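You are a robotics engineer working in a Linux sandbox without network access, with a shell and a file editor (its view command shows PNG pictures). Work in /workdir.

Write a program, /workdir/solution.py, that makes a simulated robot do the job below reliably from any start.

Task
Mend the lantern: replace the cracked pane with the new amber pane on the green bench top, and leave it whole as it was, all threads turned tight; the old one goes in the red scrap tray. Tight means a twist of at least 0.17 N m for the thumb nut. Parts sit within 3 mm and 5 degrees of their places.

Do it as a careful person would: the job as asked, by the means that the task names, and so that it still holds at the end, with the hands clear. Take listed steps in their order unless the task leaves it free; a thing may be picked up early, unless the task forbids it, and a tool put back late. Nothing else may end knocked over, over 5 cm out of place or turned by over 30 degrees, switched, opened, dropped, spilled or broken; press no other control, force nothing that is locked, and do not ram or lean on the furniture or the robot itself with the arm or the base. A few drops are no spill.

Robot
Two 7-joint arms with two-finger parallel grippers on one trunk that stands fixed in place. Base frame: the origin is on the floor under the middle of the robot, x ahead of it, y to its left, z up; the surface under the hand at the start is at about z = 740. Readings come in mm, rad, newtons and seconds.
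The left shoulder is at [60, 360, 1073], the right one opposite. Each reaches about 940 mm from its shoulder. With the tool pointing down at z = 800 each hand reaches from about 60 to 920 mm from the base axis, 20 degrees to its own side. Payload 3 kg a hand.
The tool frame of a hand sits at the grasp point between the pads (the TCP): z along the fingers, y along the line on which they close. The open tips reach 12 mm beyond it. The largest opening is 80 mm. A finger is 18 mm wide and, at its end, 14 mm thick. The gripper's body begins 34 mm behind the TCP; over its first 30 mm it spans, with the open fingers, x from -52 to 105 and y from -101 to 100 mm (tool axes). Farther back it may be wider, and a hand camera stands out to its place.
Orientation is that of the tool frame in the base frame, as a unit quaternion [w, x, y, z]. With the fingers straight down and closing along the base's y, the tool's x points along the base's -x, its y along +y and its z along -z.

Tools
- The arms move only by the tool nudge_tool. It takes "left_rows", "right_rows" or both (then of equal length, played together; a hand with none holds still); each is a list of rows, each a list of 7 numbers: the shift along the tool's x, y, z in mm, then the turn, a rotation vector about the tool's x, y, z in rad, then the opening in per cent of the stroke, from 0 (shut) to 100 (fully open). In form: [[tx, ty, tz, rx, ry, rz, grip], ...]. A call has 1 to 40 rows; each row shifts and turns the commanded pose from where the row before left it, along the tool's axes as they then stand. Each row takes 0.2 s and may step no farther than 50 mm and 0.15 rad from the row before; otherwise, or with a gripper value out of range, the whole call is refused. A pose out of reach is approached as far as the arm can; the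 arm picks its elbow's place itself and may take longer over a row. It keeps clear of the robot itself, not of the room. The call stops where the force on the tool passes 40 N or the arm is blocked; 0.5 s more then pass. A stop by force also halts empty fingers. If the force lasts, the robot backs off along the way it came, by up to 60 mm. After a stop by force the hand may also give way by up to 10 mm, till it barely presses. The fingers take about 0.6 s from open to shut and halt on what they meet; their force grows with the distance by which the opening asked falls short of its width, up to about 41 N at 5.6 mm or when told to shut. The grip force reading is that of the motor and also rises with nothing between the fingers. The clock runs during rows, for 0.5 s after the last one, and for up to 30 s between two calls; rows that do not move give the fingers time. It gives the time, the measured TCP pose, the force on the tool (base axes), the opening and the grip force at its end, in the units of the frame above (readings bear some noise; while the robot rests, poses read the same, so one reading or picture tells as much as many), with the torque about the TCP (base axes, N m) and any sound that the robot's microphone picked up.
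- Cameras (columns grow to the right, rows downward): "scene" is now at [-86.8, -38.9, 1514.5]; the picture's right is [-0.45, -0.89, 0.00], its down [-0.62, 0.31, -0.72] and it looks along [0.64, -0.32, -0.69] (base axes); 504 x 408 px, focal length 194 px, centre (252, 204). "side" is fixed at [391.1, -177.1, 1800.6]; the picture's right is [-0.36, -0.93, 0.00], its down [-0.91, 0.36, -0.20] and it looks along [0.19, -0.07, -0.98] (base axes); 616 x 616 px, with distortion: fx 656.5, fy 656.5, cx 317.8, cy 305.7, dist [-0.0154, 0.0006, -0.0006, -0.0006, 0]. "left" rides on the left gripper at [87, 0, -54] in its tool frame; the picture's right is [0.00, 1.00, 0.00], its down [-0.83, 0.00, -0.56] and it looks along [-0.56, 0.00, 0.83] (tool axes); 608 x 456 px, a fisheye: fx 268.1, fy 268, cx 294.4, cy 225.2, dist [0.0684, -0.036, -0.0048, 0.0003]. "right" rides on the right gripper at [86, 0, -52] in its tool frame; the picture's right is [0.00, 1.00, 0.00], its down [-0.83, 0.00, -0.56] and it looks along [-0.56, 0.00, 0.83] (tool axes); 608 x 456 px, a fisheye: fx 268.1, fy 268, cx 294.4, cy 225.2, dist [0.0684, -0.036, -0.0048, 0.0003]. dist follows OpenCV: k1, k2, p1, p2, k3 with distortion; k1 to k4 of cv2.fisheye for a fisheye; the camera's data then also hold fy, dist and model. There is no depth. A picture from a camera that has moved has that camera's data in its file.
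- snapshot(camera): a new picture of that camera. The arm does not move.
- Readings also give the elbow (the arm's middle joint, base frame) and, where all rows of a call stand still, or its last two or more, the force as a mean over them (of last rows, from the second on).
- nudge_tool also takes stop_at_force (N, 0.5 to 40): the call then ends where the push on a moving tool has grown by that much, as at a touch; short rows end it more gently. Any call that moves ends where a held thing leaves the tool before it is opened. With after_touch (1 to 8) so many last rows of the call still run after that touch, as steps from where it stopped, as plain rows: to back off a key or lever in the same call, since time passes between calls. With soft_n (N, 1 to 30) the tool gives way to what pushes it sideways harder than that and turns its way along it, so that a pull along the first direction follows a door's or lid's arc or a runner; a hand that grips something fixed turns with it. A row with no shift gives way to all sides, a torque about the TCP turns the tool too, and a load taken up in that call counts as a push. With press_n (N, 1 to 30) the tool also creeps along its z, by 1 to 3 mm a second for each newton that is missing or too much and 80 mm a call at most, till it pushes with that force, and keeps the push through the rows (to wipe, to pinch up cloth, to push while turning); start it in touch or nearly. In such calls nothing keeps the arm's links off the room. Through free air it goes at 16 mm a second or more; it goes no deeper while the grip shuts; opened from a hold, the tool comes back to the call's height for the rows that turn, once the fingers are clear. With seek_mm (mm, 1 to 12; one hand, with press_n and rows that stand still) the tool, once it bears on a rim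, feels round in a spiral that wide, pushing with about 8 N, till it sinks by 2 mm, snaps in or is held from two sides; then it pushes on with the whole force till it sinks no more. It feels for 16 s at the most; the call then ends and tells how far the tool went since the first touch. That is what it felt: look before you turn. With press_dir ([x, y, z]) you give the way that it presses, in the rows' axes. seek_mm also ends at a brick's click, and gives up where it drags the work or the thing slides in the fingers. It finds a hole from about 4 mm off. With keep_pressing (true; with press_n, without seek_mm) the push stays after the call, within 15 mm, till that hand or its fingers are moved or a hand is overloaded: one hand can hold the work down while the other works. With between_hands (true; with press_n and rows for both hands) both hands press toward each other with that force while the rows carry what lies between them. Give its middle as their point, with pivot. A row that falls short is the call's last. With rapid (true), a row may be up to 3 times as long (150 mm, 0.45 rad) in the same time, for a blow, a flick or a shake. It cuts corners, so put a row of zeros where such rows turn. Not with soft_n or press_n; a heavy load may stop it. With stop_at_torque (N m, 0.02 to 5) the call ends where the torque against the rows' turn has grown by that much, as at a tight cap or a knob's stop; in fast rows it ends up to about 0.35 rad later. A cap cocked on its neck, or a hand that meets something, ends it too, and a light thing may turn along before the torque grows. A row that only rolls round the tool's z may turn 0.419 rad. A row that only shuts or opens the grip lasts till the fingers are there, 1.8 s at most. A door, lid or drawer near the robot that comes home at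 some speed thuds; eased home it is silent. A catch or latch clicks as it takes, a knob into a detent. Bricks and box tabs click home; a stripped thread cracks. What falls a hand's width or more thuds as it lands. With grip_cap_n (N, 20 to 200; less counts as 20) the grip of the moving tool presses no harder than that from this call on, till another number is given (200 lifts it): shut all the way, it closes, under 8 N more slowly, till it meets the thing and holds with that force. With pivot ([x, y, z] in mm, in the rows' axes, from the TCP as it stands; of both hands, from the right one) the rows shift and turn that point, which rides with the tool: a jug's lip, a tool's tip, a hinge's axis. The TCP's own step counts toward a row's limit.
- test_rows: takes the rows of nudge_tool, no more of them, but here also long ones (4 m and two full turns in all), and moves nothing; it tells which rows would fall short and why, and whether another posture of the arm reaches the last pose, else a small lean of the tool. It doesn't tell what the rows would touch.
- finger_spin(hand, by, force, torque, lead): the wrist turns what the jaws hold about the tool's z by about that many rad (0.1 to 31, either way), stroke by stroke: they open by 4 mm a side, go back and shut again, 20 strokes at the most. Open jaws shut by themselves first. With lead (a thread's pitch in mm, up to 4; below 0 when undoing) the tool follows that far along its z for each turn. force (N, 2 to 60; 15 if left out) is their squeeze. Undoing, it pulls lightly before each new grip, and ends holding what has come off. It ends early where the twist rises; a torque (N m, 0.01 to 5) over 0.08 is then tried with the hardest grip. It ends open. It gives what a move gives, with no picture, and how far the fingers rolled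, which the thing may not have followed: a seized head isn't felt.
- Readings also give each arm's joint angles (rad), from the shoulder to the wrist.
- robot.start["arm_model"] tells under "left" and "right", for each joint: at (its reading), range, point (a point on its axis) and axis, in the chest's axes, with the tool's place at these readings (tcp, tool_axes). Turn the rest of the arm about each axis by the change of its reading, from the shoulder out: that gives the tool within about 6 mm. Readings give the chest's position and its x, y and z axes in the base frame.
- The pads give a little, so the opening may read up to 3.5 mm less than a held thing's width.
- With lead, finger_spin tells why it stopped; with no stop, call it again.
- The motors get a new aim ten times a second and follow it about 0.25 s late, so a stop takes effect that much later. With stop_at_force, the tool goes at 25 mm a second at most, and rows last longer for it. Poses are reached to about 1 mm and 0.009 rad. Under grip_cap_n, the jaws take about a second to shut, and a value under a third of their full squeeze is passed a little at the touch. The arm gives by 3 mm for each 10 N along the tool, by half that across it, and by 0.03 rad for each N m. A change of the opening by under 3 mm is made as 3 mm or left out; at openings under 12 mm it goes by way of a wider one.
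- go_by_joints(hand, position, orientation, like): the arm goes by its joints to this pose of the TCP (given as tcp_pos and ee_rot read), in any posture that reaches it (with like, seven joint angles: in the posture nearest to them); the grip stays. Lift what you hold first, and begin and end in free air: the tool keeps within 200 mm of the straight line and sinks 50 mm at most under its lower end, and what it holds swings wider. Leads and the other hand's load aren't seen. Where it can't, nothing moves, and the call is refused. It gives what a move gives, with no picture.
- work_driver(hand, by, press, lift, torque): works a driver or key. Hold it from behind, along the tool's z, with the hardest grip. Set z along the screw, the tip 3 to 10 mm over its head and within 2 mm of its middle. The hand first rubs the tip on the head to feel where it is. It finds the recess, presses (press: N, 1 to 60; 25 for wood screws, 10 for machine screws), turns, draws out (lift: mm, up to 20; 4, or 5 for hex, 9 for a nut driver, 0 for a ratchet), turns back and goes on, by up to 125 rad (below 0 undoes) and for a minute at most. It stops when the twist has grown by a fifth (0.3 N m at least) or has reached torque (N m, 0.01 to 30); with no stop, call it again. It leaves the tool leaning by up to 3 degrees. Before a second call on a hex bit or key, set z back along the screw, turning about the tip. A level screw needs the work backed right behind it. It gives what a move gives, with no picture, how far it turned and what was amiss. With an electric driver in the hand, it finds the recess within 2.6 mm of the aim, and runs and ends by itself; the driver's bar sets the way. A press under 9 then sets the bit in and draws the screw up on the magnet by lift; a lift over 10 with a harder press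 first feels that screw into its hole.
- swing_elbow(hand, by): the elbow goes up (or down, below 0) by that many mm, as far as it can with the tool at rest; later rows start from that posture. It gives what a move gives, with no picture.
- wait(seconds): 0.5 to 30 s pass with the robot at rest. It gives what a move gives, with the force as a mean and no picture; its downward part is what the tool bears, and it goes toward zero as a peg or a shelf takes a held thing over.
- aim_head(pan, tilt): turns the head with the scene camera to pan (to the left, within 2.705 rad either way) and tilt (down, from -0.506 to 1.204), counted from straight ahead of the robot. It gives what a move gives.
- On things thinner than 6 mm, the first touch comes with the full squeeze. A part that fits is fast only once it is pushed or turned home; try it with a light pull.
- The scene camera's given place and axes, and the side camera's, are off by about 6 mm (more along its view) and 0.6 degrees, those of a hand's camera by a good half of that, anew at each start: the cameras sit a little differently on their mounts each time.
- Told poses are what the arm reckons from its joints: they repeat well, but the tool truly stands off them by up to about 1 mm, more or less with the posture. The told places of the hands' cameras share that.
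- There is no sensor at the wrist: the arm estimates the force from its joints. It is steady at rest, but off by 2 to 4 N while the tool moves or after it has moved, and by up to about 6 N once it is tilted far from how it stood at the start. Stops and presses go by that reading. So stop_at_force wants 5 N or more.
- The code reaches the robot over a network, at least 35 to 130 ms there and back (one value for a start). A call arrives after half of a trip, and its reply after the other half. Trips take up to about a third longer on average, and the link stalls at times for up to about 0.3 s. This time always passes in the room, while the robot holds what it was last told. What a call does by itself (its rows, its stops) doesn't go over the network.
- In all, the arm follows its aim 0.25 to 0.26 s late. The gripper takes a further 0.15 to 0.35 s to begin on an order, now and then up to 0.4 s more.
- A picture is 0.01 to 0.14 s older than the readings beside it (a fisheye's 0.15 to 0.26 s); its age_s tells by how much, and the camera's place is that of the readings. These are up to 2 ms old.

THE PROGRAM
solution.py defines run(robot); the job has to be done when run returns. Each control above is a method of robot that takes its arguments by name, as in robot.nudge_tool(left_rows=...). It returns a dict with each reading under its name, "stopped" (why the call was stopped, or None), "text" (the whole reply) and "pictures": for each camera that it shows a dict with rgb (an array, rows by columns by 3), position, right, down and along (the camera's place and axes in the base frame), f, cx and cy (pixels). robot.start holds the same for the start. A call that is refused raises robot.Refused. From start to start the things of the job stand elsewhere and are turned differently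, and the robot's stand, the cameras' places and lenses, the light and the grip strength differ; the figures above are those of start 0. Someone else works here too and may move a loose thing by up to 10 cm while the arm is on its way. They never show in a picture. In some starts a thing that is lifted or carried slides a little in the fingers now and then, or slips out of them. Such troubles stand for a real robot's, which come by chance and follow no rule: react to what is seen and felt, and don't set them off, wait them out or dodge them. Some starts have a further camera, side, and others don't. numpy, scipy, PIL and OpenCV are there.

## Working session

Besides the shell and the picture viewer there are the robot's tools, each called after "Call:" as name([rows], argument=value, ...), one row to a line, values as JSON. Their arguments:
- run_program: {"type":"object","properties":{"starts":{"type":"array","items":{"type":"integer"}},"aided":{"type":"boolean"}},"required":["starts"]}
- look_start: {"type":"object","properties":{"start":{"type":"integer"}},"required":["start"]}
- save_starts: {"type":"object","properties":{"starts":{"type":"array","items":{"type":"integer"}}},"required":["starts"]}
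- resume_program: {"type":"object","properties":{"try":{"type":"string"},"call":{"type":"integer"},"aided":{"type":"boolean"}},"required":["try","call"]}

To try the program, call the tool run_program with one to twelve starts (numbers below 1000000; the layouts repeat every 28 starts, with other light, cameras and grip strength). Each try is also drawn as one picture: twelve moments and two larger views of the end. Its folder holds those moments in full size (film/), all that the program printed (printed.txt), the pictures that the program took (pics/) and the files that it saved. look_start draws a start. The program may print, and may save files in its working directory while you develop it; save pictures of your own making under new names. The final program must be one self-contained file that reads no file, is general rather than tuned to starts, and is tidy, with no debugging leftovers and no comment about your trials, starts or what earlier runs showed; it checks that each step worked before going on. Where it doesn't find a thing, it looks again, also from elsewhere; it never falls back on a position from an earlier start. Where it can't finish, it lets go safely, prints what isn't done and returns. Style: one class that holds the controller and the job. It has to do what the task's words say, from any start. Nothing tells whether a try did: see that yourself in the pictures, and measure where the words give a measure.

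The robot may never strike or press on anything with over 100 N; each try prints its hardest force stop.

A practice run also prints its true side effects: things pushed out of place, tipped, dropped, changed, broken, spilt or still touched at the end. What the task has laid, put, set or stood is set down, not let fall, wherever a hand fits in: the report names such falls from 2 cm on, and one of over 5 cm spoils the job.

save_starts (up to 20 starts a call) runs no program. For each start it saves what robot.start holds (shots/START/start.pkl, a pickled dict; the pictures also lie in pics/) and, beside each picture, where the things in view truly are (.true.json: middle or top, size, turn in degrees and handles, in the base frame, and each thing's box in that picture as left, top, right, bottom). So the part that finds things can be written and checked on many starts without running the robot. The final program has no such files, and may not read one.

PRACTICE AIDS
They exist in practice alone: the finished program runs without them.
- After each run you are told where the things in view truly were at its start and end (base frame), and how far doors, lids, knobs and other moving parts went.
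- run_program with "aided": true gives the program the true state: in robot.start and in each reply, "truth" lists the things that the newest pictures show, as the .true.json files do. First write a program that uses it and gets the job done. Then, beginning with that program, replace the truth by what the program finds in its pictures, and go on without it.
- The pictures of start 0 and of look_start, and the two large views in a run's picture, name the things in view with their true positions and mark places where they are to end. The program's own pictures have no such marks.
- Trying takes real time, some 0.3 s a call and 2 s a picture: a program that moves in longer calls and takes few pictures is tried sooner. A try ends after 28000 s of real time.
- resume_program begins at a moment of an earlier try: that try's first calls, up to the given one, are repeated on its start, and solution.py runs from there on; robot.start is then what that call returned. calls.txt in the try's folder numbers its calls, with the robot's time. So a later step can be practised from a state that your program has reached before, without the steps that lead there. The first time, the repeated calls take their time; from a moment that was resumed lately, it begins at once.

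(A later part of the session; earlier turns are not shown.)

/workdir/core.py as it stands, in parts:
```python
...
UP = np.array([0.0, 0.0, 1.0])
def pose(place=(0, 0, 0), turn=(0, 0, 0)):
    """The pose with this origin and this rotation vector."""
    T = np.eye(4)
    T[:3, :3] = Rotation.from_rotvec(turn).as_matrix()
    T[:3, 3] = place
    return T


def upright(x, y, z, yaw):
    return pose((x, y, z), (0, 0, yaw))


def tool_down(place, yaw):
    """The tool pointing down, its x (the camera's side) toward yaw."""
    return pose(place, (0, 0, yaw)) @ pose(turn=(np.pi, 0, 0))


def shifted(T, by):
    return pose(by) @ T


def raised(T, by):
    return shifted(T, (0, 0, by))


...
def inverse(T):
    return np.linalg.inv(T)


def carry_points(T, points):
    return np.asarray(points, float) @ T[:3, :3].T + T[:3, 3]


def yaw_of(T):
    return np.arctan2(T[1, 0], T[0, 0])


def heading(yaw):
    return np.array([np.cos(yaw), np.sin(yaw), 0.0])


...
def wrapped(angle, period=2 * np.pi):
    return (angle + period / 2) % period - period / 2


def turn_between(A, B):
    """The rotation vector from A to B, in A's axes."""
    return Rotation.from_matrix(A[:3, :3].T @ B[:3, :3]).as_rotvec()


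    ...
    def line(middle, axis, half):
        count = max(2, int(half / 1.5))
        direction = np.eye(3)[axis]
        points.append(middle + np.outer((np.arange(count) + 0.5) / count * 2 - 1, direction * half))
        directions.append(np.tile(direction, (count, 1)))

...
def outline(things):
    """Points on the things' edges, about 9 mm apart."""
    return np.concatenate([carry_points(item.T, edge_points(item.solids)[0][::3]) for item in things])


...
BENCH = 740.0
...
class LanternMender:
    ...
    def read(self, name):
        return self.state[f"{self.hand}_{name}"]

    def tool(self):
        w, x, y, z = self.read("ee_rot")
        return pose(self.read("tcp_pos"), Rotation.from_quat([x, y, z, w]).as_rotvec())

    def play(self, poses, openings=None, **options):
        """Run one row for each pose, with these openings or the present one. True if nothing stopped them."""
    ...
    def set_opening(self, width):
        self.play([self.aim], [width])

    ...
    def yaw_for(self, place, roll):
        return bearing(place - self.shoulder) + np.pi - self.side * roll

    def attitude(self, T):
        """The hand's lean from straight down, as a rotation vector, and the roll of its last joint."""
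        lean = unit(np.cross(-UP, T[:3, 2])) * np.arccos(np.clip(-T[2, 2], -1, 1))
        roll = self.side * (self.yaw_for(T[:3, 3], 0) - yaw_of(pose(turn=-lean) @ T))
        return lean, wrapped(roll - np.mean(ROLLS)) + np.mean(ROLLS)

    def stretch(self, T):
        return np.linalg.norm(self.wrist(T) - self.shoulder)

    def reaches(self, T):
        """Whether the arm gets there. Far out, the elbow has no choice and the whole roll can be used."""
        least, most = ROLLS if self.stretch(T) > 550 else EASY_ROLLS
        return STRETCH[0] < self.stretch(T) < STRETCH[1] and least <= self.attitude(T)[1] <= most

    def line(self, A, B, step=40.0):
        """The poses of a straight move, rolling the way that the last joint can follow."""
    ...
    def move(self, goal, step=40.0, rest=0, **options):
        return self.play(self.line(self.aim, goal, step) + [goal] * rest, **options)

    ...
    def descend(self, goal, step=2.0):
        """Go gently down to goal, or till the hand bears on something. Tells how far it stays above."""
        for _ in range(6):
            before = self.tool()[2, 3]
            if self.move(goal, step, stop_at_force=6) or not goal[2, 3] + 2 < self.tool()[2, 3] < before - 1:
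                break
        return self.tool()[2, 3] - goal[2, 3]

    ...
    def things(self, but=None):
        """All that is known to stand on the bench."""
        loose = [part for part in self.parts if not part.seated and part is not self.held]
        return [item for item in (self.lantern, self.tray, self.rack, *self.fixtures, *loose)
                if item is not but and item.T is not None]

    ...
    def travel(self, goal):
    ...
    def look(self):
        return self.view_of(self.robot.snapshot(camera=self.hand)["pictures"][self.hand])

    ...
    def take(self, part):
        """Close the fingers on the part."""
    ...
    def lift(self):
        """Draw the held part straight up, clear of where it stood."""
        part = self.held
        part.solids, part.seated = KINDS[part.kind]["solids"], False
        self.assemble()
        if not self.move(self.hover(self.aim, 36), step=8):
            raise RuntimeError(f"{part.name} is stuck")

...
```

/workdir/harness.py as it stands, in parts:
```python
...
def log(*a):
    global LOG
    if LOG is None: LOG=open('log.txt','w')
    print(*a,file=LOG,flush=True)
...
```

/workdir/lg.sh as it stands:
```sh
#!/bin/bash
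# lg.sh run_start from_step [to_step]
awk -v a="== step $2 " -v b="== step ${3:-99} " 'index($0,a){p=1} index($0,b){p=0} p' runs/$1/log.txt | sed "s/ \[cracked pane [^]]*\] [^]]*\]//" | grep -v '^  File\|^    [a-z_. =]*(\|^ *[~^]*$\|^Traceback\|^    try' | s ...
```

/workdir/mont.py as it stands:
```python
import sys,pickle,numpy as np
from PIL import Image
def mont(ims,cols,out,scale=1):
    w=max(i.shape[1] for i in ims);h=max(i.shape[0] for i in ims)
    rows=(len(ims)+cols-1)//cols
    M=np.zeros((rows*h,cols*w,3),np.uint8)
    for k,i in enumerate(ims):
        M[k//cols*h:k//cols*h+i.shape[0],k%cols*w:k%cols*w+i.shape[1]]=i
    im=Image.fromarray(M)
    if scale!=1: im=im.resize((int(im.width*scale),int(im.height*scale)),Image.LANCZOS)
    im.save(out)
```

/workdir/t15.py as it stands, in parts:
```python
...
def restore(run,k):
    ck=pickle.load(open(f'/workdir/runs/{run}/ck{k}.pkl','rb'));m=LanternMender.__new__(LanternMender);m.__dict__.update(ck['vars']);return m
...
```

View /workdir/runs/035_start19/film.png

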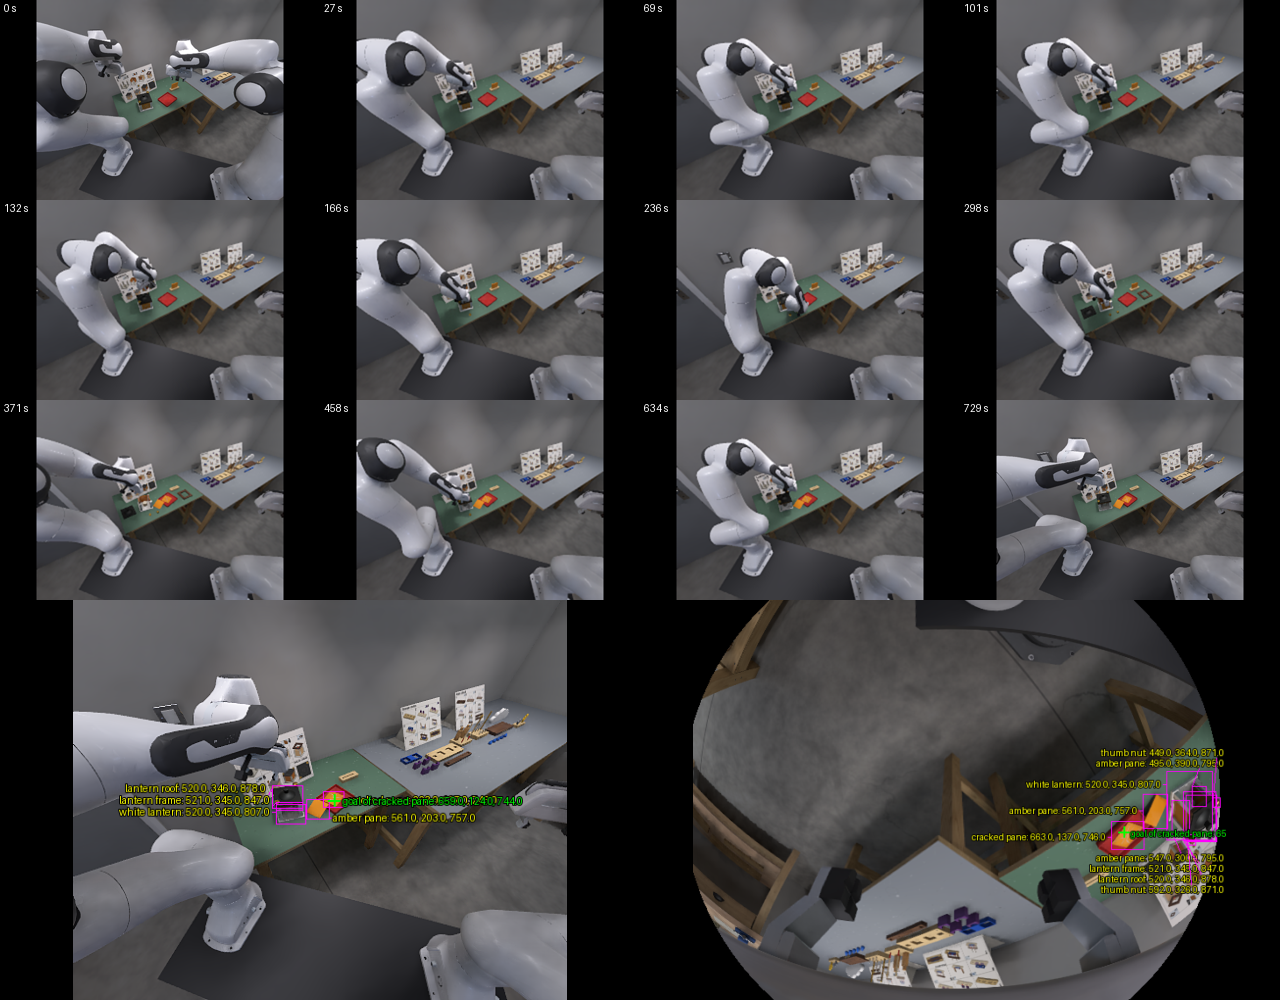

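```bash
cd /workdir; cat fits.py t15.py ed.py stub.py; ls runs/035_start3/pics | tr '\n' ' '; ./lg.sh 035_start3 4 | head -50
```

```text
from dv import *
import json,glob
from PIL import Image
def records(run):
    f=open(f'/workdir/runs/{run}/fits.pkl','rb');R=[]
    while True:
        try: R.append(pickle.load(f))
        except EOFError: break
    for r in R:
        r['run']=run;s=r['item'].solids
        r['kind']={0:'?',1:'roof',2:'frame',3:'lantern',4:'pane',5:'nut',6:'tray'}[s[0].material]
    return R
def files(run):
    return sorted([f for f in glob.glob(f'/workdir/runs/{run}/pics/*.png') if not f.split('/')[-1].startswith('000')],key=lambda f:int(f.split('/')[-1].split('_')[0]))
def picture(run,k):
    f=files(run)[k-1];j=json.load(open(f[:-4]+'.json'));j['rgb']=np.array(Image.open(f).convert('RGB'));return j
def views(r): return [make_view(picture(r['run'],v['k']),v['mount'],v['hidden_by']) for v in r['views']]
def others(r): return r['a'][0] if r['a'] else r['k'].get('others',())
from fits import *
import sys
def restore(run,k):
    ck=pickle.load(open(f'/workdir/runs/{run}/ck{k}.pkl','rb'));m=LanternMender.__new__(LanternMender);m.__dict__.update(ck['vars']);return m
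def draw(m,extra=()):
    im=np.zeros((560,480,3),np.uint8);c=m.lantern.T[:2,3]
    f=lambda p:(int((p[0]-100)/2),int(280-(p[1]-(150 if c[1]>0 else -200))/2))
    for p,r in m.spots: cv2.circle(im,f(p),4,(0,int(min(255,r*2)),0) if r<106 else (0,255,255),-1)
    for p in outline(m.things()+list(extra)): cv2.circle(im,f(p),1,(255,80,80),-1)
    return im
if __name__=='__main__':
    mont([draw(restore(f'024_start{s}',3)) for s in (3,9,12,22)],4,'my/m.png')
def sub(path,old,new,count=1):
    p='/workdir/src/'+path;s=open(p).read()
    assert s.count(old)>=1,(path,old[:60])
    assert count!=1 or s.count(old)==1,('many',path,old[:60])
    open(p,'w').write(s.replace(old,new))
def block(path,start,end,new):
    p='/workdir/src/'+path;s=open(p).read()
    i=s.index(start);j=s.index(end,i+1) if end else len(s)
    open(p,'w').write(s[:i]+new+s[j:])
import sys;sys.path.insert(0,"/workdir")
import harness
def run(robot):
    harness.run(robot)
000_left.json 000_left.png 000_right.json 000_right.png 000_scene.json 000_scene.png 000_side.json 000_side.png 001_left.json 001_left.png 002_right.json 002_right.png 008_right.json 008_right.png 011_right.json 011_right.png 013_right.json 013_right.png 016_right.json 016_right.png 018_right.json 018_right.png 021_right.json 021_right.png 023_right.json 023_right.png 026_right.json 026_right.png 028_right.json 028_right.png 031_right.json 031_right.png 033_right.json 033_right.png 036_right.json 036_right.png 039_right.json 039_right.png 071_right.json 071_right.png 076_right.json 076_right.png 083_right.json 083_right.png 085_right.json 085_right.png 115_right.json 115_right.png 119_right.json 119_right.png 125_right.json 125_right.png 127_right.json 127_right.png 135_right.json 135_right.png 142_right.json 142_right.png 144_right.json 144_right.png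 153_right.json 153_right.png 155_right.json 155_right.png 158_right.json 158_right.png 160_right.json 160_right.png 162_right.json 162_right.png 164_right.json 164_right.png 167_right.json 167_right.png 169_right.json 169_right.png 171_right.json 171_right.png 174_right.json 174_right.png 176_right.json 176_right.png 178_right.json 178_right.png 180_right.json 180_right.png 183_right.json 183_right.png 185_right.json 185_right.png 187_right.json 187_right.png 189_right.json 189_right.png 192_right.json 192_right.png 194_right.json 194_right.png == step 4 take off the frame call 112 t 279 real 267 cpu 19
 > take the frame
  #113 [283] 15  p[442.6, -238.5, 902.6] F[-0.2, 0.2, 1.0] Mz-0.02 w41.6 q7 -0.3
  #114 snap
    fit white lantern 1v share 0.59 n328 (442.9,-186.7,740.0 89.6) moved[-0.01 -0.2   0.  ] err[-1.1   0.33  0.  ] 0.6
  #115 [285] 3  p[442.9, -238.8, 880.0] F[1.1, 0.2, 2.7] Mz0.03 w41.6 q7 -0.314
  #116 [286] 6 SF p[443.3, -238.7, 854.0] F[2.0, 1.2, 1.4] Mz0.0 w41.6 q7 -0.346
  #117 [287] 1  p[443.2, -238.8, 853.9] F[2.2, 0.7, 1.5] Mz0.01 w23.4 q7 -0.346
 > lift
  #118 [289] 7  p[442.5, -239.0, 905.8] F[-1.0, 1.8, -1.5] Mz-0.33 w23.4 q7 -0.293
 > park
  #119 [293] 34  p[404.8, -119.3, 910.1] F[1.1, -1.9, 1.0] Mz-0.13 w0.0 q7 -1.131 row 12: the held thing left the tool
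EXC Slipped('the frame slipped out of the fingers') take_off park set_down travel play
 > recover
  #120 [296] 10  p[405.1, -119.0, 959.4] F[2.1, 0.3, 0.6] Mz-0.25 w42.0 q7 -1.15
 > find the frame
  #121 [299] 11  p[332.0, -126.0, 999.8] F[-2.2, 0.2, 1.9] Mz-0.13 w42.0 q7 -0.62
  #122 snap [lantern frame [377.0, -151.0, 805.0] -30.0 tilt67]
    search wood 0.36@407,-162,740/154 0.32@347,11,740/-177 0.31@362,-254,740/154
    search wood 0.21@382,-167,840/154 0.20@347,-142,840/149 0.16@364,-72,840/-165
    search wood 0.21@367,-177,852/-171 0.20@342,-137,852/149 0.14@377,-154,852/160
    search wood 0.19@334,-137,864/149 0.18@357,-179,864/-171 0.15@359,-214,864/-177
    search wood 0.16@329,-134,876/149 0.13@304,-232,876/120 0.13@382,-174,876/-177
    best of 5 1v 0.53 101 (410.1,-162.6,731.3 155.4 tilt9.0) [-0.01 -0.16  0.99] [([377.0, -151.0, 805.0], -30.0, 67)]
  #123 [302] 9  p[310.0, -47.0, 857.7] F[1.1, 0.1, 0.7] Mz-0.1 w42.0 q7 -0.393
  #124 snap [lantern frame [377.0, -151.0, 805.0] -30.0 tilt67]
  #125 [309] 27  p[514.5, 22.5, 858.2] F[-0.5, 0.8, 1.1] Mz-0.27 w42.0 q7 -3.135
  #126 snap [lantern frame [377.0, -151.0, 805.0] -30.0 tilt67]
  #127 [314] 20  p[473.7, -298.1, 1000.5] F[-0.2, 0.2, 0.7] Mz-0.25 w42.0 q7 -1.45
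  #128 snap [lantern frame [377.0, -151.0, 805.0] -30.0 tilt67]
    search wood 0.27@395,-173,740/133 0.25@408,-150,740/173 0.22@435,-150,740/179
    search wood -0.03@410,-175,840/133 -0.06@433,-170,840/173 -0.07@385,-150,840/139
    search wood -0.03@435,-165,852/179 -0.05@435,-188,852/-175 -0.08@408,-183,852/133
    search wood -0.03@435,-188,864/-164 -0.12@413,-188,864/139 -0.12@385,-158,864/122
    search wood -0.07@385,-143,876/156 -0.09@435,-188,876/110 -0.12@433,-143,876/139
    fit frame 3v share 0.33 n120 (389.7,-171.1,742.1 136.5 tilt8.3) moved[-5.43  1.46  2.14] err[ 13.66 -19.95 -55.93] -13.5 tilt67
    fit frame 3v share 0.28 n90 (406.3,-147.6,741.4 174.2 tilt4.6) moved[-1.34  2.42  1.37] err[ 29.55   2.88 -56.65] 24.2 tilt67
    fit frame 3v share 0.30 n118 (439.8,-151.9,743.1 173.0 tilt7.1) moved[ 4.67 -1.88  3.12] err[ 62.35  -0.18 -54.94] 23.0 tilt67
  #129 [318] 14  p[429.5, -240.1, 999.8] F[0.9, 0.6, 0.5] Mz-0.07 w42.0 q7 -0.098
  #130 snap [lantern frame [377.0, -151.0, 805.0] -30.0 tilt67]
    search wood 0.31@394,-9,740/150 0.30@389,-297,740/128 0.29@442,-282,740/179
    search wood 0.17@424,-199,840/145 0.15@404,-237,840/150 0.13@342,-144,840/145
    search wood 0.19@427,-207,852/150 0.15@409,-237,852/150 0.12@339,-152,852/150
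    search wood 0.20@427,-212,864/150 0.16@414,-234,864/150 0.12@437,-189,864/156
    search wood 0.18@427,-217,876/150 0.11@399,-194,876/156 0.11@422,-194,876/173
    fit frame 1v share 0.14 n45 (390.8,-8.3,736.3 154.4 tilt14.4) moved[-3.66  0.69 -3.68] err[ 15.35 141.96 -61.9 ] 4.4 tilt67
    fit frame 1v share 0.08 n24 (393.2,-292.9,734.2 125.4 tilt6.1) moved[ 3.75  3.61 -5.77] err[  15.68 -141.36  -63.81] -24.6 tilt67
    fit frame 1v share 0.11 n26 (446.9,-273.8,729.1 -178.6 tilt8.4) moved[  5.01   7.67 -10.94] err[  70.84 -123.31  -69.01] 31.4 tilt67
  #131 [323] 17  p[492.8, -40.0, 1000.1] F[0.2, -0.3, -0.5] Mz-0.13 w42.0 q7 -1.634
  #132 snap [lantern frame [377.0, -151.0, 805.0] -30.0 tilt67]
```

```bash
cd /workdir; cat dv.py; python - <<'E'
from fits import *
P=lambda f:np.array(Image.open('/workdir/runs/035_start3/pics/'+f+'_right.png').convert('RGB'))
mont([P('119'),P('135'),P('142'),P('155')],2,'my/m.png')
E
```

```text
import pickle,sys,time
sys.path.insert(0,'/workdir')
from core import *
from mont import mont
np.set_printoptions(suppress=True,precision=3,linewidth=200)
def toolpose(o,h):
    q=o[h+'_ee_rot'];T=np.eye(4);T[:3,:3]=Rotation.from_quat([*q[1:],q[0]]).as_matrix();T[:3,3]=o[h+'_tcp_pos'];return T
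def lview(l,h,mount=np.eye(4)):
    return make_view(l['pic'],mount,[thing(PALM+fingers(l['o'][h+'_gripper_width']),toolpose(l['o'],h))])
def tpose(t):
    return upright(*t['centre'][:2],t['centre'][2]-t['size'][2]/2,np.radians(t['yaw']))
def tget(truth,name): return [t for t in truth if t['name']==name and 'centre' in t]
def overlay(view,item,others=(),k=2,reach=2,crop=None,outline=False):
    im=cv2.resize(np.clip(view.rgb*1.3,0,255).astype(np.uint8),None,fx=k,fy=k,interpolation=cv2.INTER_CUBIC)
    if outline:
        H,W=im.shape[:2];px=(np.stack(np.meshgrid(np.arange(W),np.arange(H)),-1).reshape(-1,2)+.5)/k-.5
        d,m,t=cast(view.T[:3,3],rays_through(view,px),[item,*others,*view.hidden_by]);lab=(m*2+t).reshape(H,W)
        e=(lab!=np.roll(lab,1,0))|(lab!=np.roll(lab,1,1));im[e]=(0,255,255)
    else:
        pts,px,n,w=find_edges(view,item,others,reach)
        if len(pts):
            q=project(view,carry_points(item.T,pts));e=np.abs(((q-px)*n).sum(1))
            for a,b,ww,ee in zip(q,px,w,e):
                c=(0,0,255) if ww<=0 else (0,255,0) if ee<.5 else (255,255,0) if ee<1 else (255,0,0)
                cv2.circle(im,tuple(int(v) for v in np.round((a+.5)*k-.5)),1,c,-1)
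    if crop is not None:
        c=project(view,carry_points(item.T,[0,0,crop[0]]))*k;r=crop[1]*k
        im=cv2.getRectSubPix(im,(2*r,2*r),(float(round(c[0])),float(round(c[1]))))
    return im
def walls(skip=None):
    out=[]
    for k,(x,y) in enumerate([(0,-52),(52,0),(0,52),(-52,0)]):
        if k!=skip: out.append(solid('amber',(-42,42) if x==0 else (x-2.5,x+2.5),(-42,42) if y==0 else (y-2.5,y+2.5),(12,99)))
    return out
CLOSED=BODY+walls()+moved(FRAME,pose((0,0,100)))+moved(ROOF,pose((0,0,114)))+sum([moved(NUT,pose((x,y,120))) for x,y in STUDS],[])
```

View /workdir/my/m.png

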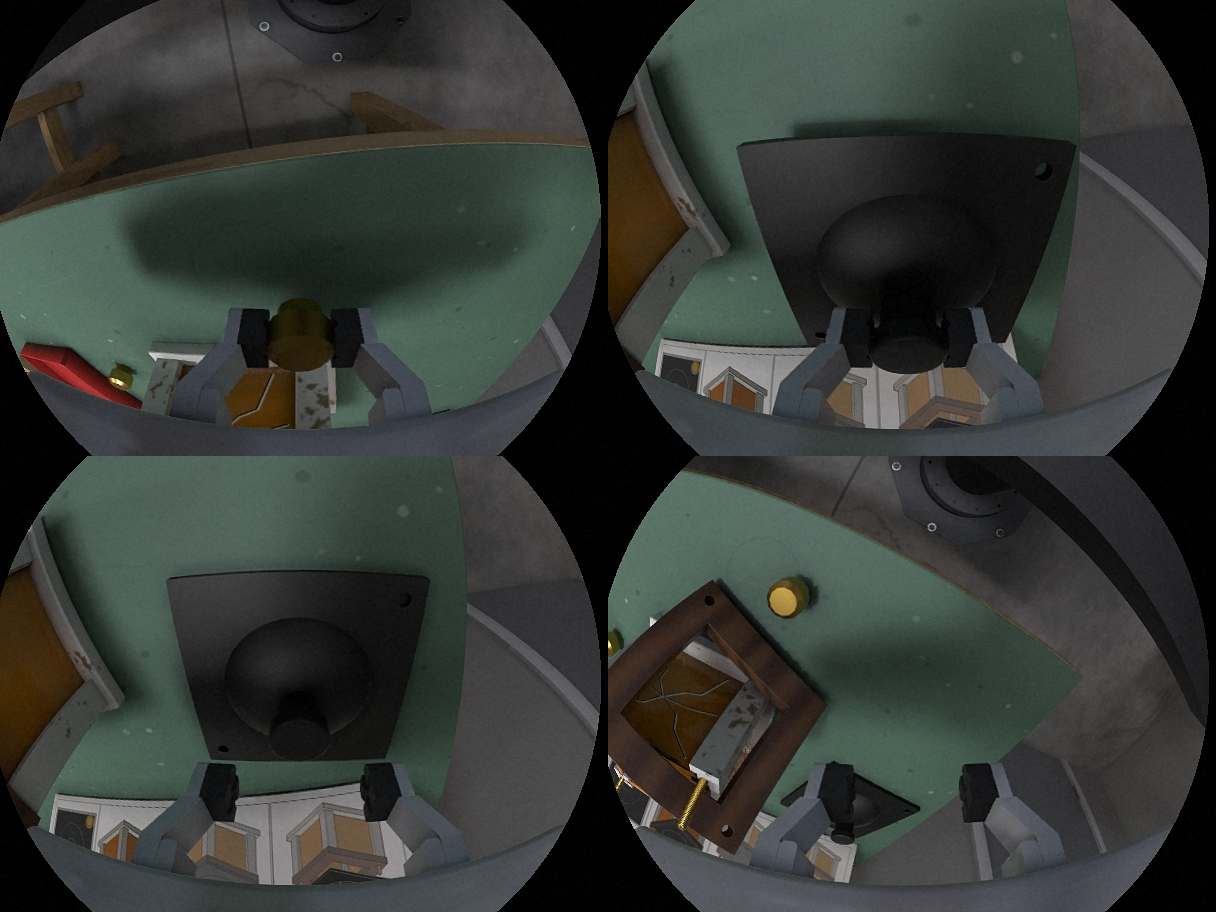

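```bash
cd /workdir; grep "== step" runs/035_start7/log.txt | cut -c1-80; cat > t30.py <<'E'
from t15 import *
def top(m,extra=(),S=2.0):
    im=np.zeros((480,420,3),np.uint8);c=m.lantern.T[:2,3];y0=150 if c[1]>0 else -200
    f=lambda p:(int((p[0]-20)/2.4),int(240-(p[1]-y0)/2.4))
    for p in m.cells[m.bare>0][::2]:
        x,y=f(p)
        if 0<=x<420 and 0<=y<480: im[y,x]=(0,130,0)
    for p in outline(m.things()+list(extra)): cv2.circle(im,f(p),0,(255,200,200),-1)
    for s in (360,-360): cv2.circle(im,f((60,s)),30,(200,200,255),1)
    cv2.circle(im,f(m.shoulder),5,(255,255,0),-1)
    return im
if __name__=='__main__':
    ims=[]
    for s in (2,3,4,5,7,10,12,13,15,18,19,25):
        try: m=restore(f'035_start{s}',6)
        except: m=restore(f'035_start{s}',4)
        im=top(m);cv2.putText(im,str(s),(5,20),0,.7,(255,255,255));ims.append(im)
    mont(ims,4,'my/m.png')
E
python t30.py
```

```text
== step 0 find the things call 0 t 0 real 0 cpu 0
== step 1 take off the first nut call 29 t 46 real 47 cpu 9
== step 2 take off the second nut call 63 t 154 real 138 cpu 13
== step 3 take off the roof call 97 t 251 real 227 cpu 16
== step 4 take off the frame call 111 t 277 real 246 cpu 17
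== step 5 put the cracked pane in the tray call 125 t 302 real 266 cpu 19
== step 6 put in the new pane call 147 t 341 real 293 cpu 20
== step 7 put on the frame call 162 t 370 real 317 cpu 21
== step 8 put on the roof call 177 t 395 real 337 cpu 22
== step 9 screw on the first nut call 193 t 422 real 357 cpu 23
== step 10 screw on the second nut call 383 t 654 real 670 cpu 52
== step 11 draw back call 474 t 800 real 836 cpu 63
```

View /workdir/my/m.png

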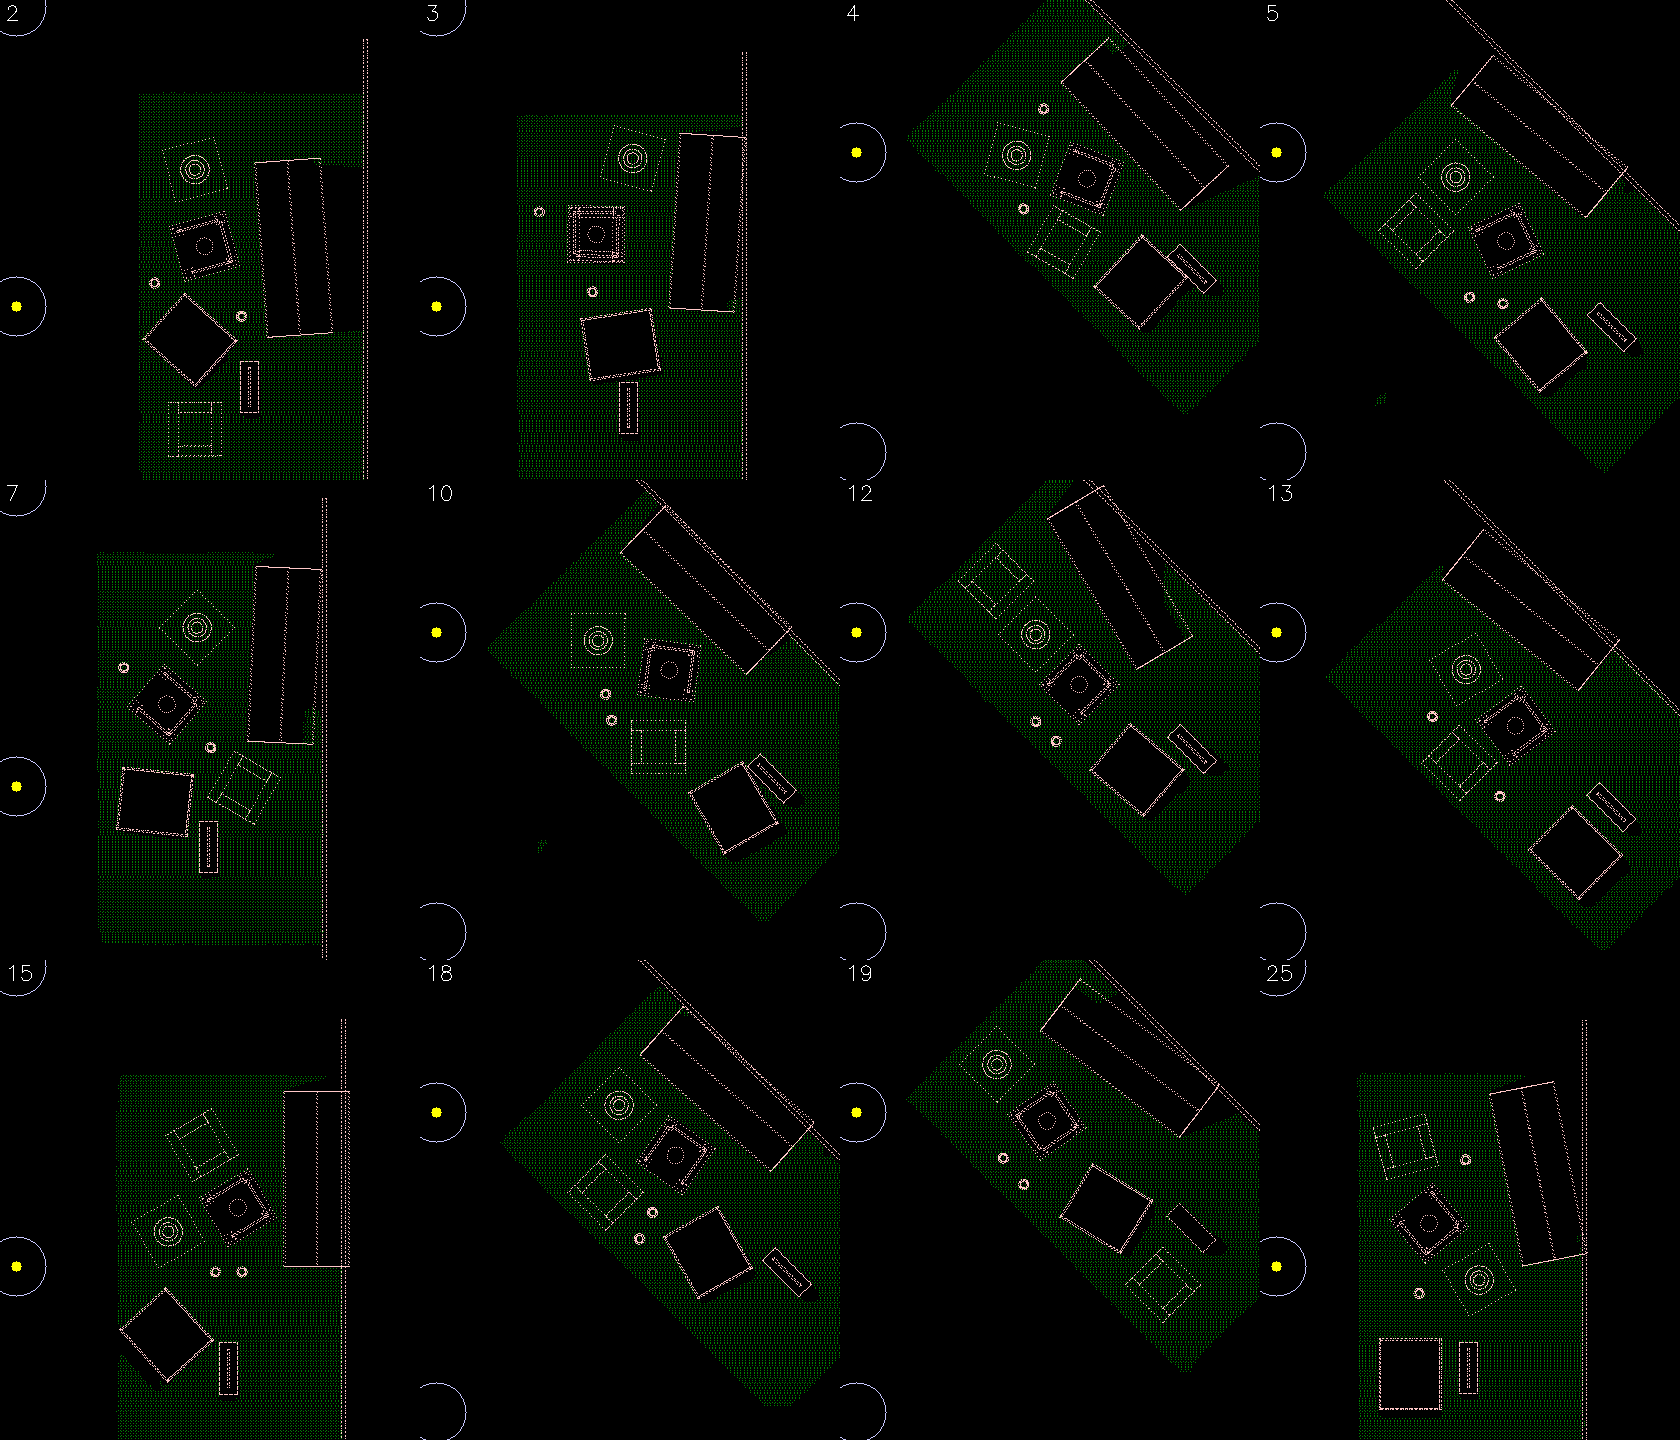

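```bash
cd /workdir; cat > xp.py <<'E'
import sys;sys.path.insert(0,"/workdir")
import harness
from harness import *
def go(robot,ck,fn):
    def before(m):
        m.steps=lambda:[('x',lambda:fn(m))]*(int(ck.split('ck')[-1][:-4])+1)
    harness.run(robot,resume='/workdir/runs/'+ck,before=before)
def truth(m,name,near):
    T=[t for t in m.robot.truth if t['name']==name and 'centre' in t]
    return min(T,key=lambda t:np.linalg.norm(np.array(t['centre'])-near)) if T else None
E
cat > solution.py <<'E'
import sys;sys.path.insert(0,"/workdir")
from xp import *
def fn(m):
    p=m.new_pane
    m.take(p);log('weigh',m.robot.wait(seconds=1)['right_contact_force']);m.lift()
    m.travel(upright(400,-580,BENCH+50,np.pi/2)@inverse(m.hold) if m.reaches(upright(400,-580,BENCH+50,np.pi/2)@inverse(m.hold)) else upright(400,-580,BENCH+50,-np.pi/2)@inverse(m.hold))
    log('weigh',m.robot.wait(seconds=1)['right_contact_force'])
    m.move(m.aim@pose(turn=(0.15,0,0)),rest=2)
    m.held=None;p.T=None;m.set_opening(40);m.move(raised(m.aim,60),rest=5)
    m.look();t=truth(m,'amber pane',(400,-580,742));log(t)
    for force,by,turn in ((6,(0,-30,0),0),(10,(0,30,0),0.5),(15,(20,0,0),-0.8)):
        c=np.array(t['centre'])
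        T=tool_down(c+14.5*UP,m.yaw_for(c,0));m.opening=40
        m.travel(raised(T,25));m.descend(raised(T,-3))
        m.play([m.aim]*3,press_n=force)
        m.move(pose(m.aim[:3,3]+by,turn*UP)@pose(-m.aim[:3,3])@m.aim,step=8,press_n=force)
        m.move(raised(m.aim,80),rest=3);m.look();t2=truth(m,'amber pane',c);log('DRAG',force,by,np.degrees(turn),np.array(t2['centre'])-c,t2['yaw']-t['yaw'],t2);t=t2
    for y in (-700,-600,-50,50):
      for yaw in (0,0.6,-0.6):
        for turn in (np.pi/2,-np.pi/2):
            T=pose((235,y,775),-1.15*heading(yaw+np.pi/2))@tool_down((0,0,0),yaw+turn)
            ps=m.line(m.aim,raised(T,120),step=400)[::-3][::-1]+[T];A=m.aim;rows=[]
            for B in ps: rows.append([*(inverse(A)@B)[:3,3],*turn_between(A,B),50]);A=B
            o=m.robot.r.test_rows(right_rows=np.round(rows,5).tolist());log(y,yaw,turn,round(m.stretch(T)),round(m.attitude(T)[1],2),o['text'][:400])
    log({k:v for k,v in o.items() if k!='pictures'})
def run(robot): go(robot,'035_start7/ck6.pkl',fn)
E
```

```text
(no output)
```

Call:
resume_program(try="035_start7", call=147, aided=true)

```text
start 7: the program ran to its end; ended at 399 s after 58 calls; force stops 1, the hardest at 40 N; side effects: none; picture: runs/036_start7/film.png
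truly, at the start (base frame, mm): white lantern middle [422.0, -163.0, 807.0], turned -131.0 degrees; amber pane middle [461.0, -197.0, 795.0], turned -131.0 degrees; amber pane middle [456.0, -124.0, 795.0], turned -41.0 degrees; amber pane middle [387.0, -202.0, 795.0], turned -41.0 degrees; amber pane middle [520.0, -505.0, 791.0], turned -90.0 degrees; lantern frame middle [422.0, -163.0, 847.0], turned -131.0 degrees; lantern roof middle [422.0, -163.0, 878.0], turned -131.0 degrees; thumb nut middle [417.0, -89.0, 871.0], turned -131.0 degrees; thumb nut middle [426.0, -236.0, 871.0], turned -131.0 degrees; cracked pane middle [382.0, -129.0, 795.0], turned -131.0 degrees; red scrap tray top [392.0, -396.0, 744.0], turned 174.0 degrees; leaflet middle [686.0, -42.0, 885.0], turned -93.0 degrees; red scrap tray middle [392.0, -396.0, 752.0], turned 174.0 degrees
truly, at the end (base frame, mm): white lantern middle [421.0, -162.0, 807.0], turned -131.0 degrees; amber pane middle [461.0, -197.0, 795.0], turned -131.0 degrees; amber pane middle [456.0, -123.0, 795.0], turned -41.0 degrees; amber pane middle [387.0, -202.0, 795.0], turned -41.0 degrees; amber pane middle [455.0, -583.0, 742.0], turned -90.0 degrees; lantern frame middle [606.0, -363.0, 747.0], turned -120.0 degrees; lantern roof middle [493.0, 22.0, 764.0], turned 135.0 degrees; thumb nut middle [526.0, -266.0, 751.0], turned 41.0 degrees; thumb nut middle [318.0, -75.0, 751.0], turned -126.0 degrees; cracked pane middle [394.0, -386.0, 746.0], turned 174.0 degrees; red scrap tray top [392.0, -396.0, 744.0], turned 174.0 degrees; red scrap tray middle [392.0, -396.0, 752.0], turned 174.0 degrees; mold half middle [377.0, -960.0, 763.0], turned -88.0 degrees; mold half middle [309.0, -959.0, 763.0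], turned -96.0 degrees; mold collar middle [460.0, -1005.0, 750.0], turned -92.0 degrees
The lantern is mended.
```

```bash
cd /workdir; W=420 ./lg.sh 036_start7 6
```

```text
== step 6 x call 147 t 341 real 0 cpu 0
 > take the new pane
  #148 [345] 15  p[519.9, -504.8, 861.6] F[0.2, 0.5, 1.8] Mz0.21 w21.6 q7 1.487
  #149 snap
    fit white lantern 1v share 0.68 n171 (520.0,-504.2,748.0 90.0) moved[-0.28  0.45  0.  ] err[  98.96 -342.2     8.  ] 41.0
  #150 [346] 2  p[520.3, -503.9, 852.9] F[-0.4, 0.1, 4.3] Mz0.07 w21.6 q7 1.511
  #151 [348] 6 SF p[519.5, -504.2, 827.1] F[-0.3, -0.8, 3.7] Mz0.02 w21.6 q7 1.593
  #152 [349] 1  p[519.6, -504.2, 827.1] F[-0.2, -0.8, 3.5] Mz0.02 w4.6 q7 1.593
  #153 [351] wait {'seconds': 1} p[519.5, -504.2, 827.1] F[-0.1, -0.8, 3.6] Mz0.02 w4.6 q7 1.593
weigh [-0.1, -0.8, 3.6]
 > lift
  #154 [352] 5  p[519.8, -504.3, 863.3] F[-1.0, -0.1, -0.2] Mz-0.06 w4.6 q7 1.492
  #155 [355] 10  p[399.6, -580.4, 869.4] F[0.5, 0.6, 1.0] Mz-0.02 w4.6 q7 0.995
  #156 [356] wait {'seconds': 1} p[399.7, -580.4, 869.4] F[0.5, 0.6, 0.9] Mz-0.01 w4.6 q7 0.995
weigh [0.5, 0.6, 0.9]
  #157 [358] 4  p[399.8, -579.9, 869.5] F[1.2, 0.8, 1.5] Mz0.17 w4.6 q7 1.155
  #158 [359] 1  p[399.8, -579.9, 869.5] F[1.1, 0.8, 1.9] Mz0.18 w39.6 q7 1.155
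  #159 [361] 7  p[399.8, -579.8, 929.3] F[-0.8, 0.1, 3.2] Mz-0.04 w39.6 q7 0.995
  #160 snap [amber pane [440.0, -581.0, 742.0] -89.0 tilt90]
{'name': 'amber pane', 'centre': [440.0, -581.0, 742.0], 'size': [93.0, 5.0, 87.0], '': -89.0, 'tilt': 90, 'foot_top_z': [740.0, 745.0]}
  #161 [365] 15  p[440.1, -581.3, 781.5] F[-0.2, 0.6, 2.1] Mz0.07 w39.6 q7 0.449
  #162 [368] 15 SF p[440.0, -581.3, 757.2] F[-0.6, -0.7, 3.4] Mz0.08 w39.6 q7 0.51 row 15: force
  #163 [369] 2 SF p[440.0, -581.3, 757.2] F[-0.3, -0.7, 2.6] Mz0.16 w39.6 q7 0.51 row 2: force
  #164 [371] 3 {'press_n': 6} p[440.1, -581.2, 757.2] F[-0.7, -0.6, 5.3] Mz0.17 w39.6 q7 0.51
  #165 [372] 4 {'press_n': 6} p[440.8, -611.3, 757.4] F[0.9, 2.4, 2.9] Mz0.02 w39.6 q7 0.428
  #166 [374] 6  p[440.0, -610.8, 835.5] F[0.4, 0.1, 1.6] Mz0.22 w39.6 q7 0.208
  #167 snap [amber pane [442.0, -610.0, 742.0] -89.0 tilt90]
DRAG 6 (0, -30, 0) 0.0 [  2. -29.   0.] 0.0 {'name': 'amber pane', 'centre': [442.0, -610.0, 742.0], 'size': [93.0, 5.0, 87.0], '': -89.0, 'tilt': 90, 'foot_top_z': [740.0, 745.0]}
  #168 [376] 6  p[442.6, -609.7, 781.6] F[-0.2, 0.3, 2.2] Mz0.06 w39.6 q7 0.407
  #169 [380] 15 SF p[442.7, -610.2, 757.3] F[-0.5, 0.8, 2.4] Mz0.09 w39.6 q7 0.483 row 15: force
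  #170 [381] 2 SF p[442.4, -610.2, 757.3] F[-0.2, 0.6, 2.1] Mz0.0 w39.6 q7 0.482 row 2: force
  #171 [382] 3 {'press_n': 10} p[442.5, -610.2, 757.2] F[-2.3, 1.5, 10.2] Mz0.01 w39.6 q7 0.48
  #172 [383] 4 {'press_n': 10} p[443.3, -580.6, 757.1] F[0.1, -4.0, 8.9] Mz0.23 w39.3 q7 0.133
  #173 [385] 6  p[442.2, -579.7, 833.6] F[0.8, 0.6, 0.6] Mz0.04 w39.6 q7 -0.127
  #174 snap [amber pane [442.0, -581.0, 742.0] -62.0 tilt90]
DRAG 10 (0, 30, 0) 28.64788975654116 [ 0. 29.  0.] 27.0 {'name': 'amber pane', 'centre': [442.0, -581.0, 742.0], 'size': [93.0, 5.0, 87.0], '': -62.0, 'tilt': 90, 'foot_top_z': [740.0, 745.0]}
  #175 [387] 8  p[442.5, -580.8, 781.7] F[0.1, -0.4, 0.9] Mz0.14 w39.6 q7 0.426
  #176 [391] 15 SF p[441.7, -580.6, 757.4] F[0.3, -0.6, 2.2] Mz0.14 w39.6 q7 0.506 row 15: force
  #177 [392] 2 SF p[442.3, -580.8, 757.1] F[-1.0, 0.7, 3.2] Mz0.13 w39.6 q7 0.504 row 2: force
  #178 [393] 3 {'press_n': 15} p[442.4, -580.9, 757.0] F[-4.0, 2.1, 15.9] Mz0.07 w39.6 q7 0.506
  #179 [395] 6 {'press_n': 15} p[458.7, -581.8, 757.3] F[0.3, 0.5, 1.4] Mz0.02 w39.6 q7 1.03 stops so far: 1, the hardest at 40 N row 6: the force on the tool passed its limit at 40 N (the readings are from after the stop)
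  #180 [397] 6  p[458.5, -581.8, 836.7] F[0.1, 0.6, 0.8] Mz-0.1 w39.6 q7 0.857 stops so far: 1, the hardest at 40 N
  #181 snap [amber pane [455.0, -583.0, 742.0] -90.0 tilt90]
DRAG 15 (20, 0, 0) -45.836623610465864 [13. -2.  0.] -28.0 {'name': 'amber pane', 'centre': [455.0, -583.0, 742.0], 'size': [93.0, 5.0, 87.0], '': -90.0, 'tilt': 90, 'foot_top_z': [740.0, 745.0]}
-700 0 1.5707963267948966 316 0.48 every row is in reach
-700 0 -1.5707963267948966 316 -2.67 every row is in reach
-700 0.6 1.5707963267948966 411 -0.12 every row is in reach
-700 0.6 -1.5707963267948966 411 -3.27 right hand would fall short: row 11 (row 11: joint 1, 7 at its end (1 is at the shoulder); short by 5.0 mm and 0.052 rad; another posture of the arm reaches the last pose)
-700 -0.6 1.5707963267948966 261 1.08 every row is in reach
-700 -0.6 -1.5707963267948966 261 -2.07 right hand would fall short: row 7, 8, 9 (row 7: joint 1, 5 at its end (1 is at the shoulder); short by 30.0 mm and 0.279 rad; another posture of the arm reaches the last pose)
-600 0 1.5707963267948966 237 0.63 every row is in reach
-600 0 -1.5707963267948966 237 -2.51 every row is in reach
-600 0.6 1.5707963267948966 322 0.03 every row is in reach
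-600 0.6 -1.5707963267948966 322 -3.11 every row is in reach
-600 -0.6 1.5707963267948966 197 1.23 right hand would fall short: row 5, 6, 7 (row 5: joint 4 at its end (1 is at the shoulder); short by 12.0 mm and 0.07 rad; another posture of the arm reaches the last pose)
-600 -0.6 -1.5707963267948966 197 -1.91 right hand would fall short: row 6, 7, 8, 9 (row 6: the arm would meet the robot's body; short by 21.0 mm and 0.227 rad; no clear posture reaches the last pose from here; it does with the tool turned by [0.14, 0.209, 0.0] rad about the base axes)
-50 0 1.5707963267948966 291 -3.66 right hand would fall short: row 9, 10, 11, 12, 13, 14, 15, 16, 17, 18 (row 9: the arm would meet the robot's body; short by 34.0 mm and 0.367 rad; no clear posture reaches the last pose from here; it does with the tool turned by [0.0, 0.524, 0.0] rad about the base axes)
-50 0 -1.5707963267948966 291 -0.51 right hand would fall short: row 6, 7, 8, 9, 10, 11 (row 6: the arm would meet the robot's body; short by 60.0 mm and 0.297 rad; no clear posture reaches the last pose from here; it does with the tool turned by [0.0, 0.524, 0.0] rad about the base axes)
-50 0.6 1.5707963267948966 240 2.03 right hand would fall short: row 3, 4, 5 (row 3: the arm would meet the robot's body; short by 50.0 mm and 0.105 rad; no clear posture reaches the last pose from here; it does with the tool turned by [-0.297, 0.436, 0.0] rad about the base axes)
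-50 0.6 -1.5707963267948966 240 -1.11 right hand would fall short: row 7, 8, 9, 10, 11, 12 (row 7: the arm would meet the robot's body; short by 13.0 mm and 0.087 rad; no clear posture reaches the last pose from here; it does with the tool turned by [-0.297, 0.436, 0.0] rad about the base axes)
-50 -0.6 1.5707963267948966 384 -3.06 right hand would fall short: row 13, 14, 15, 16, 17 (row 13: joint 5, 6 at its end (1 is at the shoulder); short by 21.0 mm and 0.175 rad; no clear posture reaches the last pose from here; it does with the tool turned by [0.297, 0.436, 0.0] rad about the base axes)
-50 -0.6 -1.5707963267948966 384 0.09 right hand would fall short: row 4, 5, 6, 7, 8, 9 (row 4: the arm would meet the robot's body; short by 20.0 mm and 0.087 rad; no clear posture reaches the last pose from here; it does with the tool turned by [0.297, 0.436, 0.0] rad about the base axes)
50 0 1.5707963267948966 376 -3.55 right hand would fall short: row 9, 10, 18 (row 9: the arm would meet the robot's body; short by 31.0 mm and 0.279 rad; no clear posture reaches the last pose from here; it does with the tool turned by [0.0, 0.524, 0.0] rad about the base axes)
50 0 -1.5707963267948966 376 -0.4 right hand would fall short: row 6, 7, 8, 9, 10, 11 (row 6: the arm would meet the robot's body; short by 71.0 mm and 0.314 rad; no clear posture reaches the last pose from here; it does with the tool turned by [0.0, 0.524, 0.0] rad about the base axes)
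50 0.6 1.5707963267948966 314 2.14 right hand would fall short: row 3, 4, 5 (row 3: the arm would meet the robot's body; short by 49.0 mm and 0.087 rad; no clear posture reaches the last pose from here; it does with the tool turned by [-0.297, 0.436, 0.0] rad about the base axes)
50 0.6 -1.5707963267948966 314 -1.0 right hand would fall short: row 7, 8, 9, 10, 11, 12 (row 7: the arm would meet the robot's body; short by 8.0 mm and 0.035 rad; no clear posture reaches the last pose from here; it does with the tool turned by [-0.297, 0.436, 0.0] rad about the base axes)
50 -0.6 1.5707963267948966 476 -2.95 right hand would fall short: row 17 (row 17: the arm would meet the robot's body; short by 44.0 mm and 0.0 rad; no clear posture reaches the last pose from here; it does with the tool turned by [0.297, 0.436, 0.0] rad about the base axes)
50 -0.6 -1.5707963267948966 476 0.2 right hand would fall short: row 9 (row 9: the arm would meet the robot's body; short by 44.0 mm and 0.0 rad; no clear posture reaches the last pose from here; it does with the tool turned by [0.297, 0.436, 0.0] rad about the base axes)
{'stopped': None, 'text': "right hand would fall short: row 9 (row 9: the arm would meet the robot's body; short by 44.0 mm and 0.0 rad; no clear posture reaches the last pose from here; it does with the tool turned by [0.297, 0.436, 0.0] rad about the base axes)", 'right hand would fall short': "row 9 (row 9: the arm would meet the robot's body; short by 44.0 mm and 0.0 rad; no clear posture reaches the last pose fr
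== end call 181 t 397 real 49 cpu 1
```

```bash
cd /workdir; cat >> xp.py <<'E'
def sync(m):
    m.state=m.robot.r.start;m.aim=m.tool();m.opening=min(80,m.read('gripper_width'))
def show(m,*names):
    m.look();log('   TRUE',*[f"[{t['name']} {t['centre']} {t['yaw']} {t['tilt']}]" for t in m.robot.truth if t['name'] in names and 'centre' in t and (t['name']!='amber pane' or abs(t['centre'][2]-795)>0 or gap(pose(t['centre']),m.lantern.T)>60)])
E
cat > solution.py <<'E'
import sys;sys.path.insert(0,"/workdir")
from xp import *
def fn(m):
    sync(m);p=m.new_pane;p.T=None
    c=np.array([440,-581,742.5]);yaw0=np.radians(-89)
    F=m.tray.T@upright(0,75,0,0)   # y outward
    log(fmt(F))
    g=carry_points(F,(0,43.5+4,2.5));turn=wrapped(yaw_of(F)-yaw0,np.pi)
    T=tool_down(c+14.5*UP,m.yaw_for(c,0));m.opening=40
    m.travel(raised(T,25));m.descend(raised(T,-2))
    m.play([m.aim]*3,press_n=8)
    m.move(pose((400,-581,0),turn*UP)@pose(-c*(1,1,0))@m.aim,step=8,press_n=8)
    m.move(shifted(m.aim,(g-(400,-581,0))*(1,1,0)),step=8,press_n=8)
    m.move(raised(m.aim,60),rest=3);show(m,'amber pane','red scrap tray')
    w=60;m.opening=w
    def at(y,z,a,w,turn):
        return F@pose((0,y,z),(-a,0,0))@pose((0,-w/2,12.2))@tool_down((0,0,0),turn)
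    turn=min((0,np.pi),key=lambda t:abs(m.attitude(at(90,2,0.08,w,t))[1]+0.7))
    m.travel(raised(at(98,1.6,0.08,w,turn),20));m.descend(at(98,-2,0.08,w,turn));log('touch',carry_points(inverse(F),carry_points(m.tool(),(0,(1 if turn else -1)*w/2,12.2))))
    z0=m.tool()[2,3]-at(98,0,0.08,w,turn)[2,3]+0.5
    m.move(at(98,z0,0.08,w,turn),rest=1);m.move(at(85,z0,0.08,w,turn),step=2,rest=1);show(m,'amber pane','red scrap tray')
    for a,b in ((0,0.2),(0.2,0.6),(0.6,1.0),(1.0,1.3),(1.3,1.66)):
        th=np.linspace(a,b,9)[1:]
        ps=[at(85*np.cos(t)+(5-z0)*np.sin(t)-8*min(t,1.1),z0*np.cos(t)+(87-1.5*min(t,1))*np.sin(t),0.08,w,turn) for t in th]
        m.play(ps+ps[-1:]);show(m,'amber pane','red scrap tray')
    m.move(raised(m.aim,20),step=2,rest=3);show(m,'amber pane','red scrap tray')
def run(robot): go(robot,'035_start7/ck6.pkl',fn)
E
```

```text
(no output)
```

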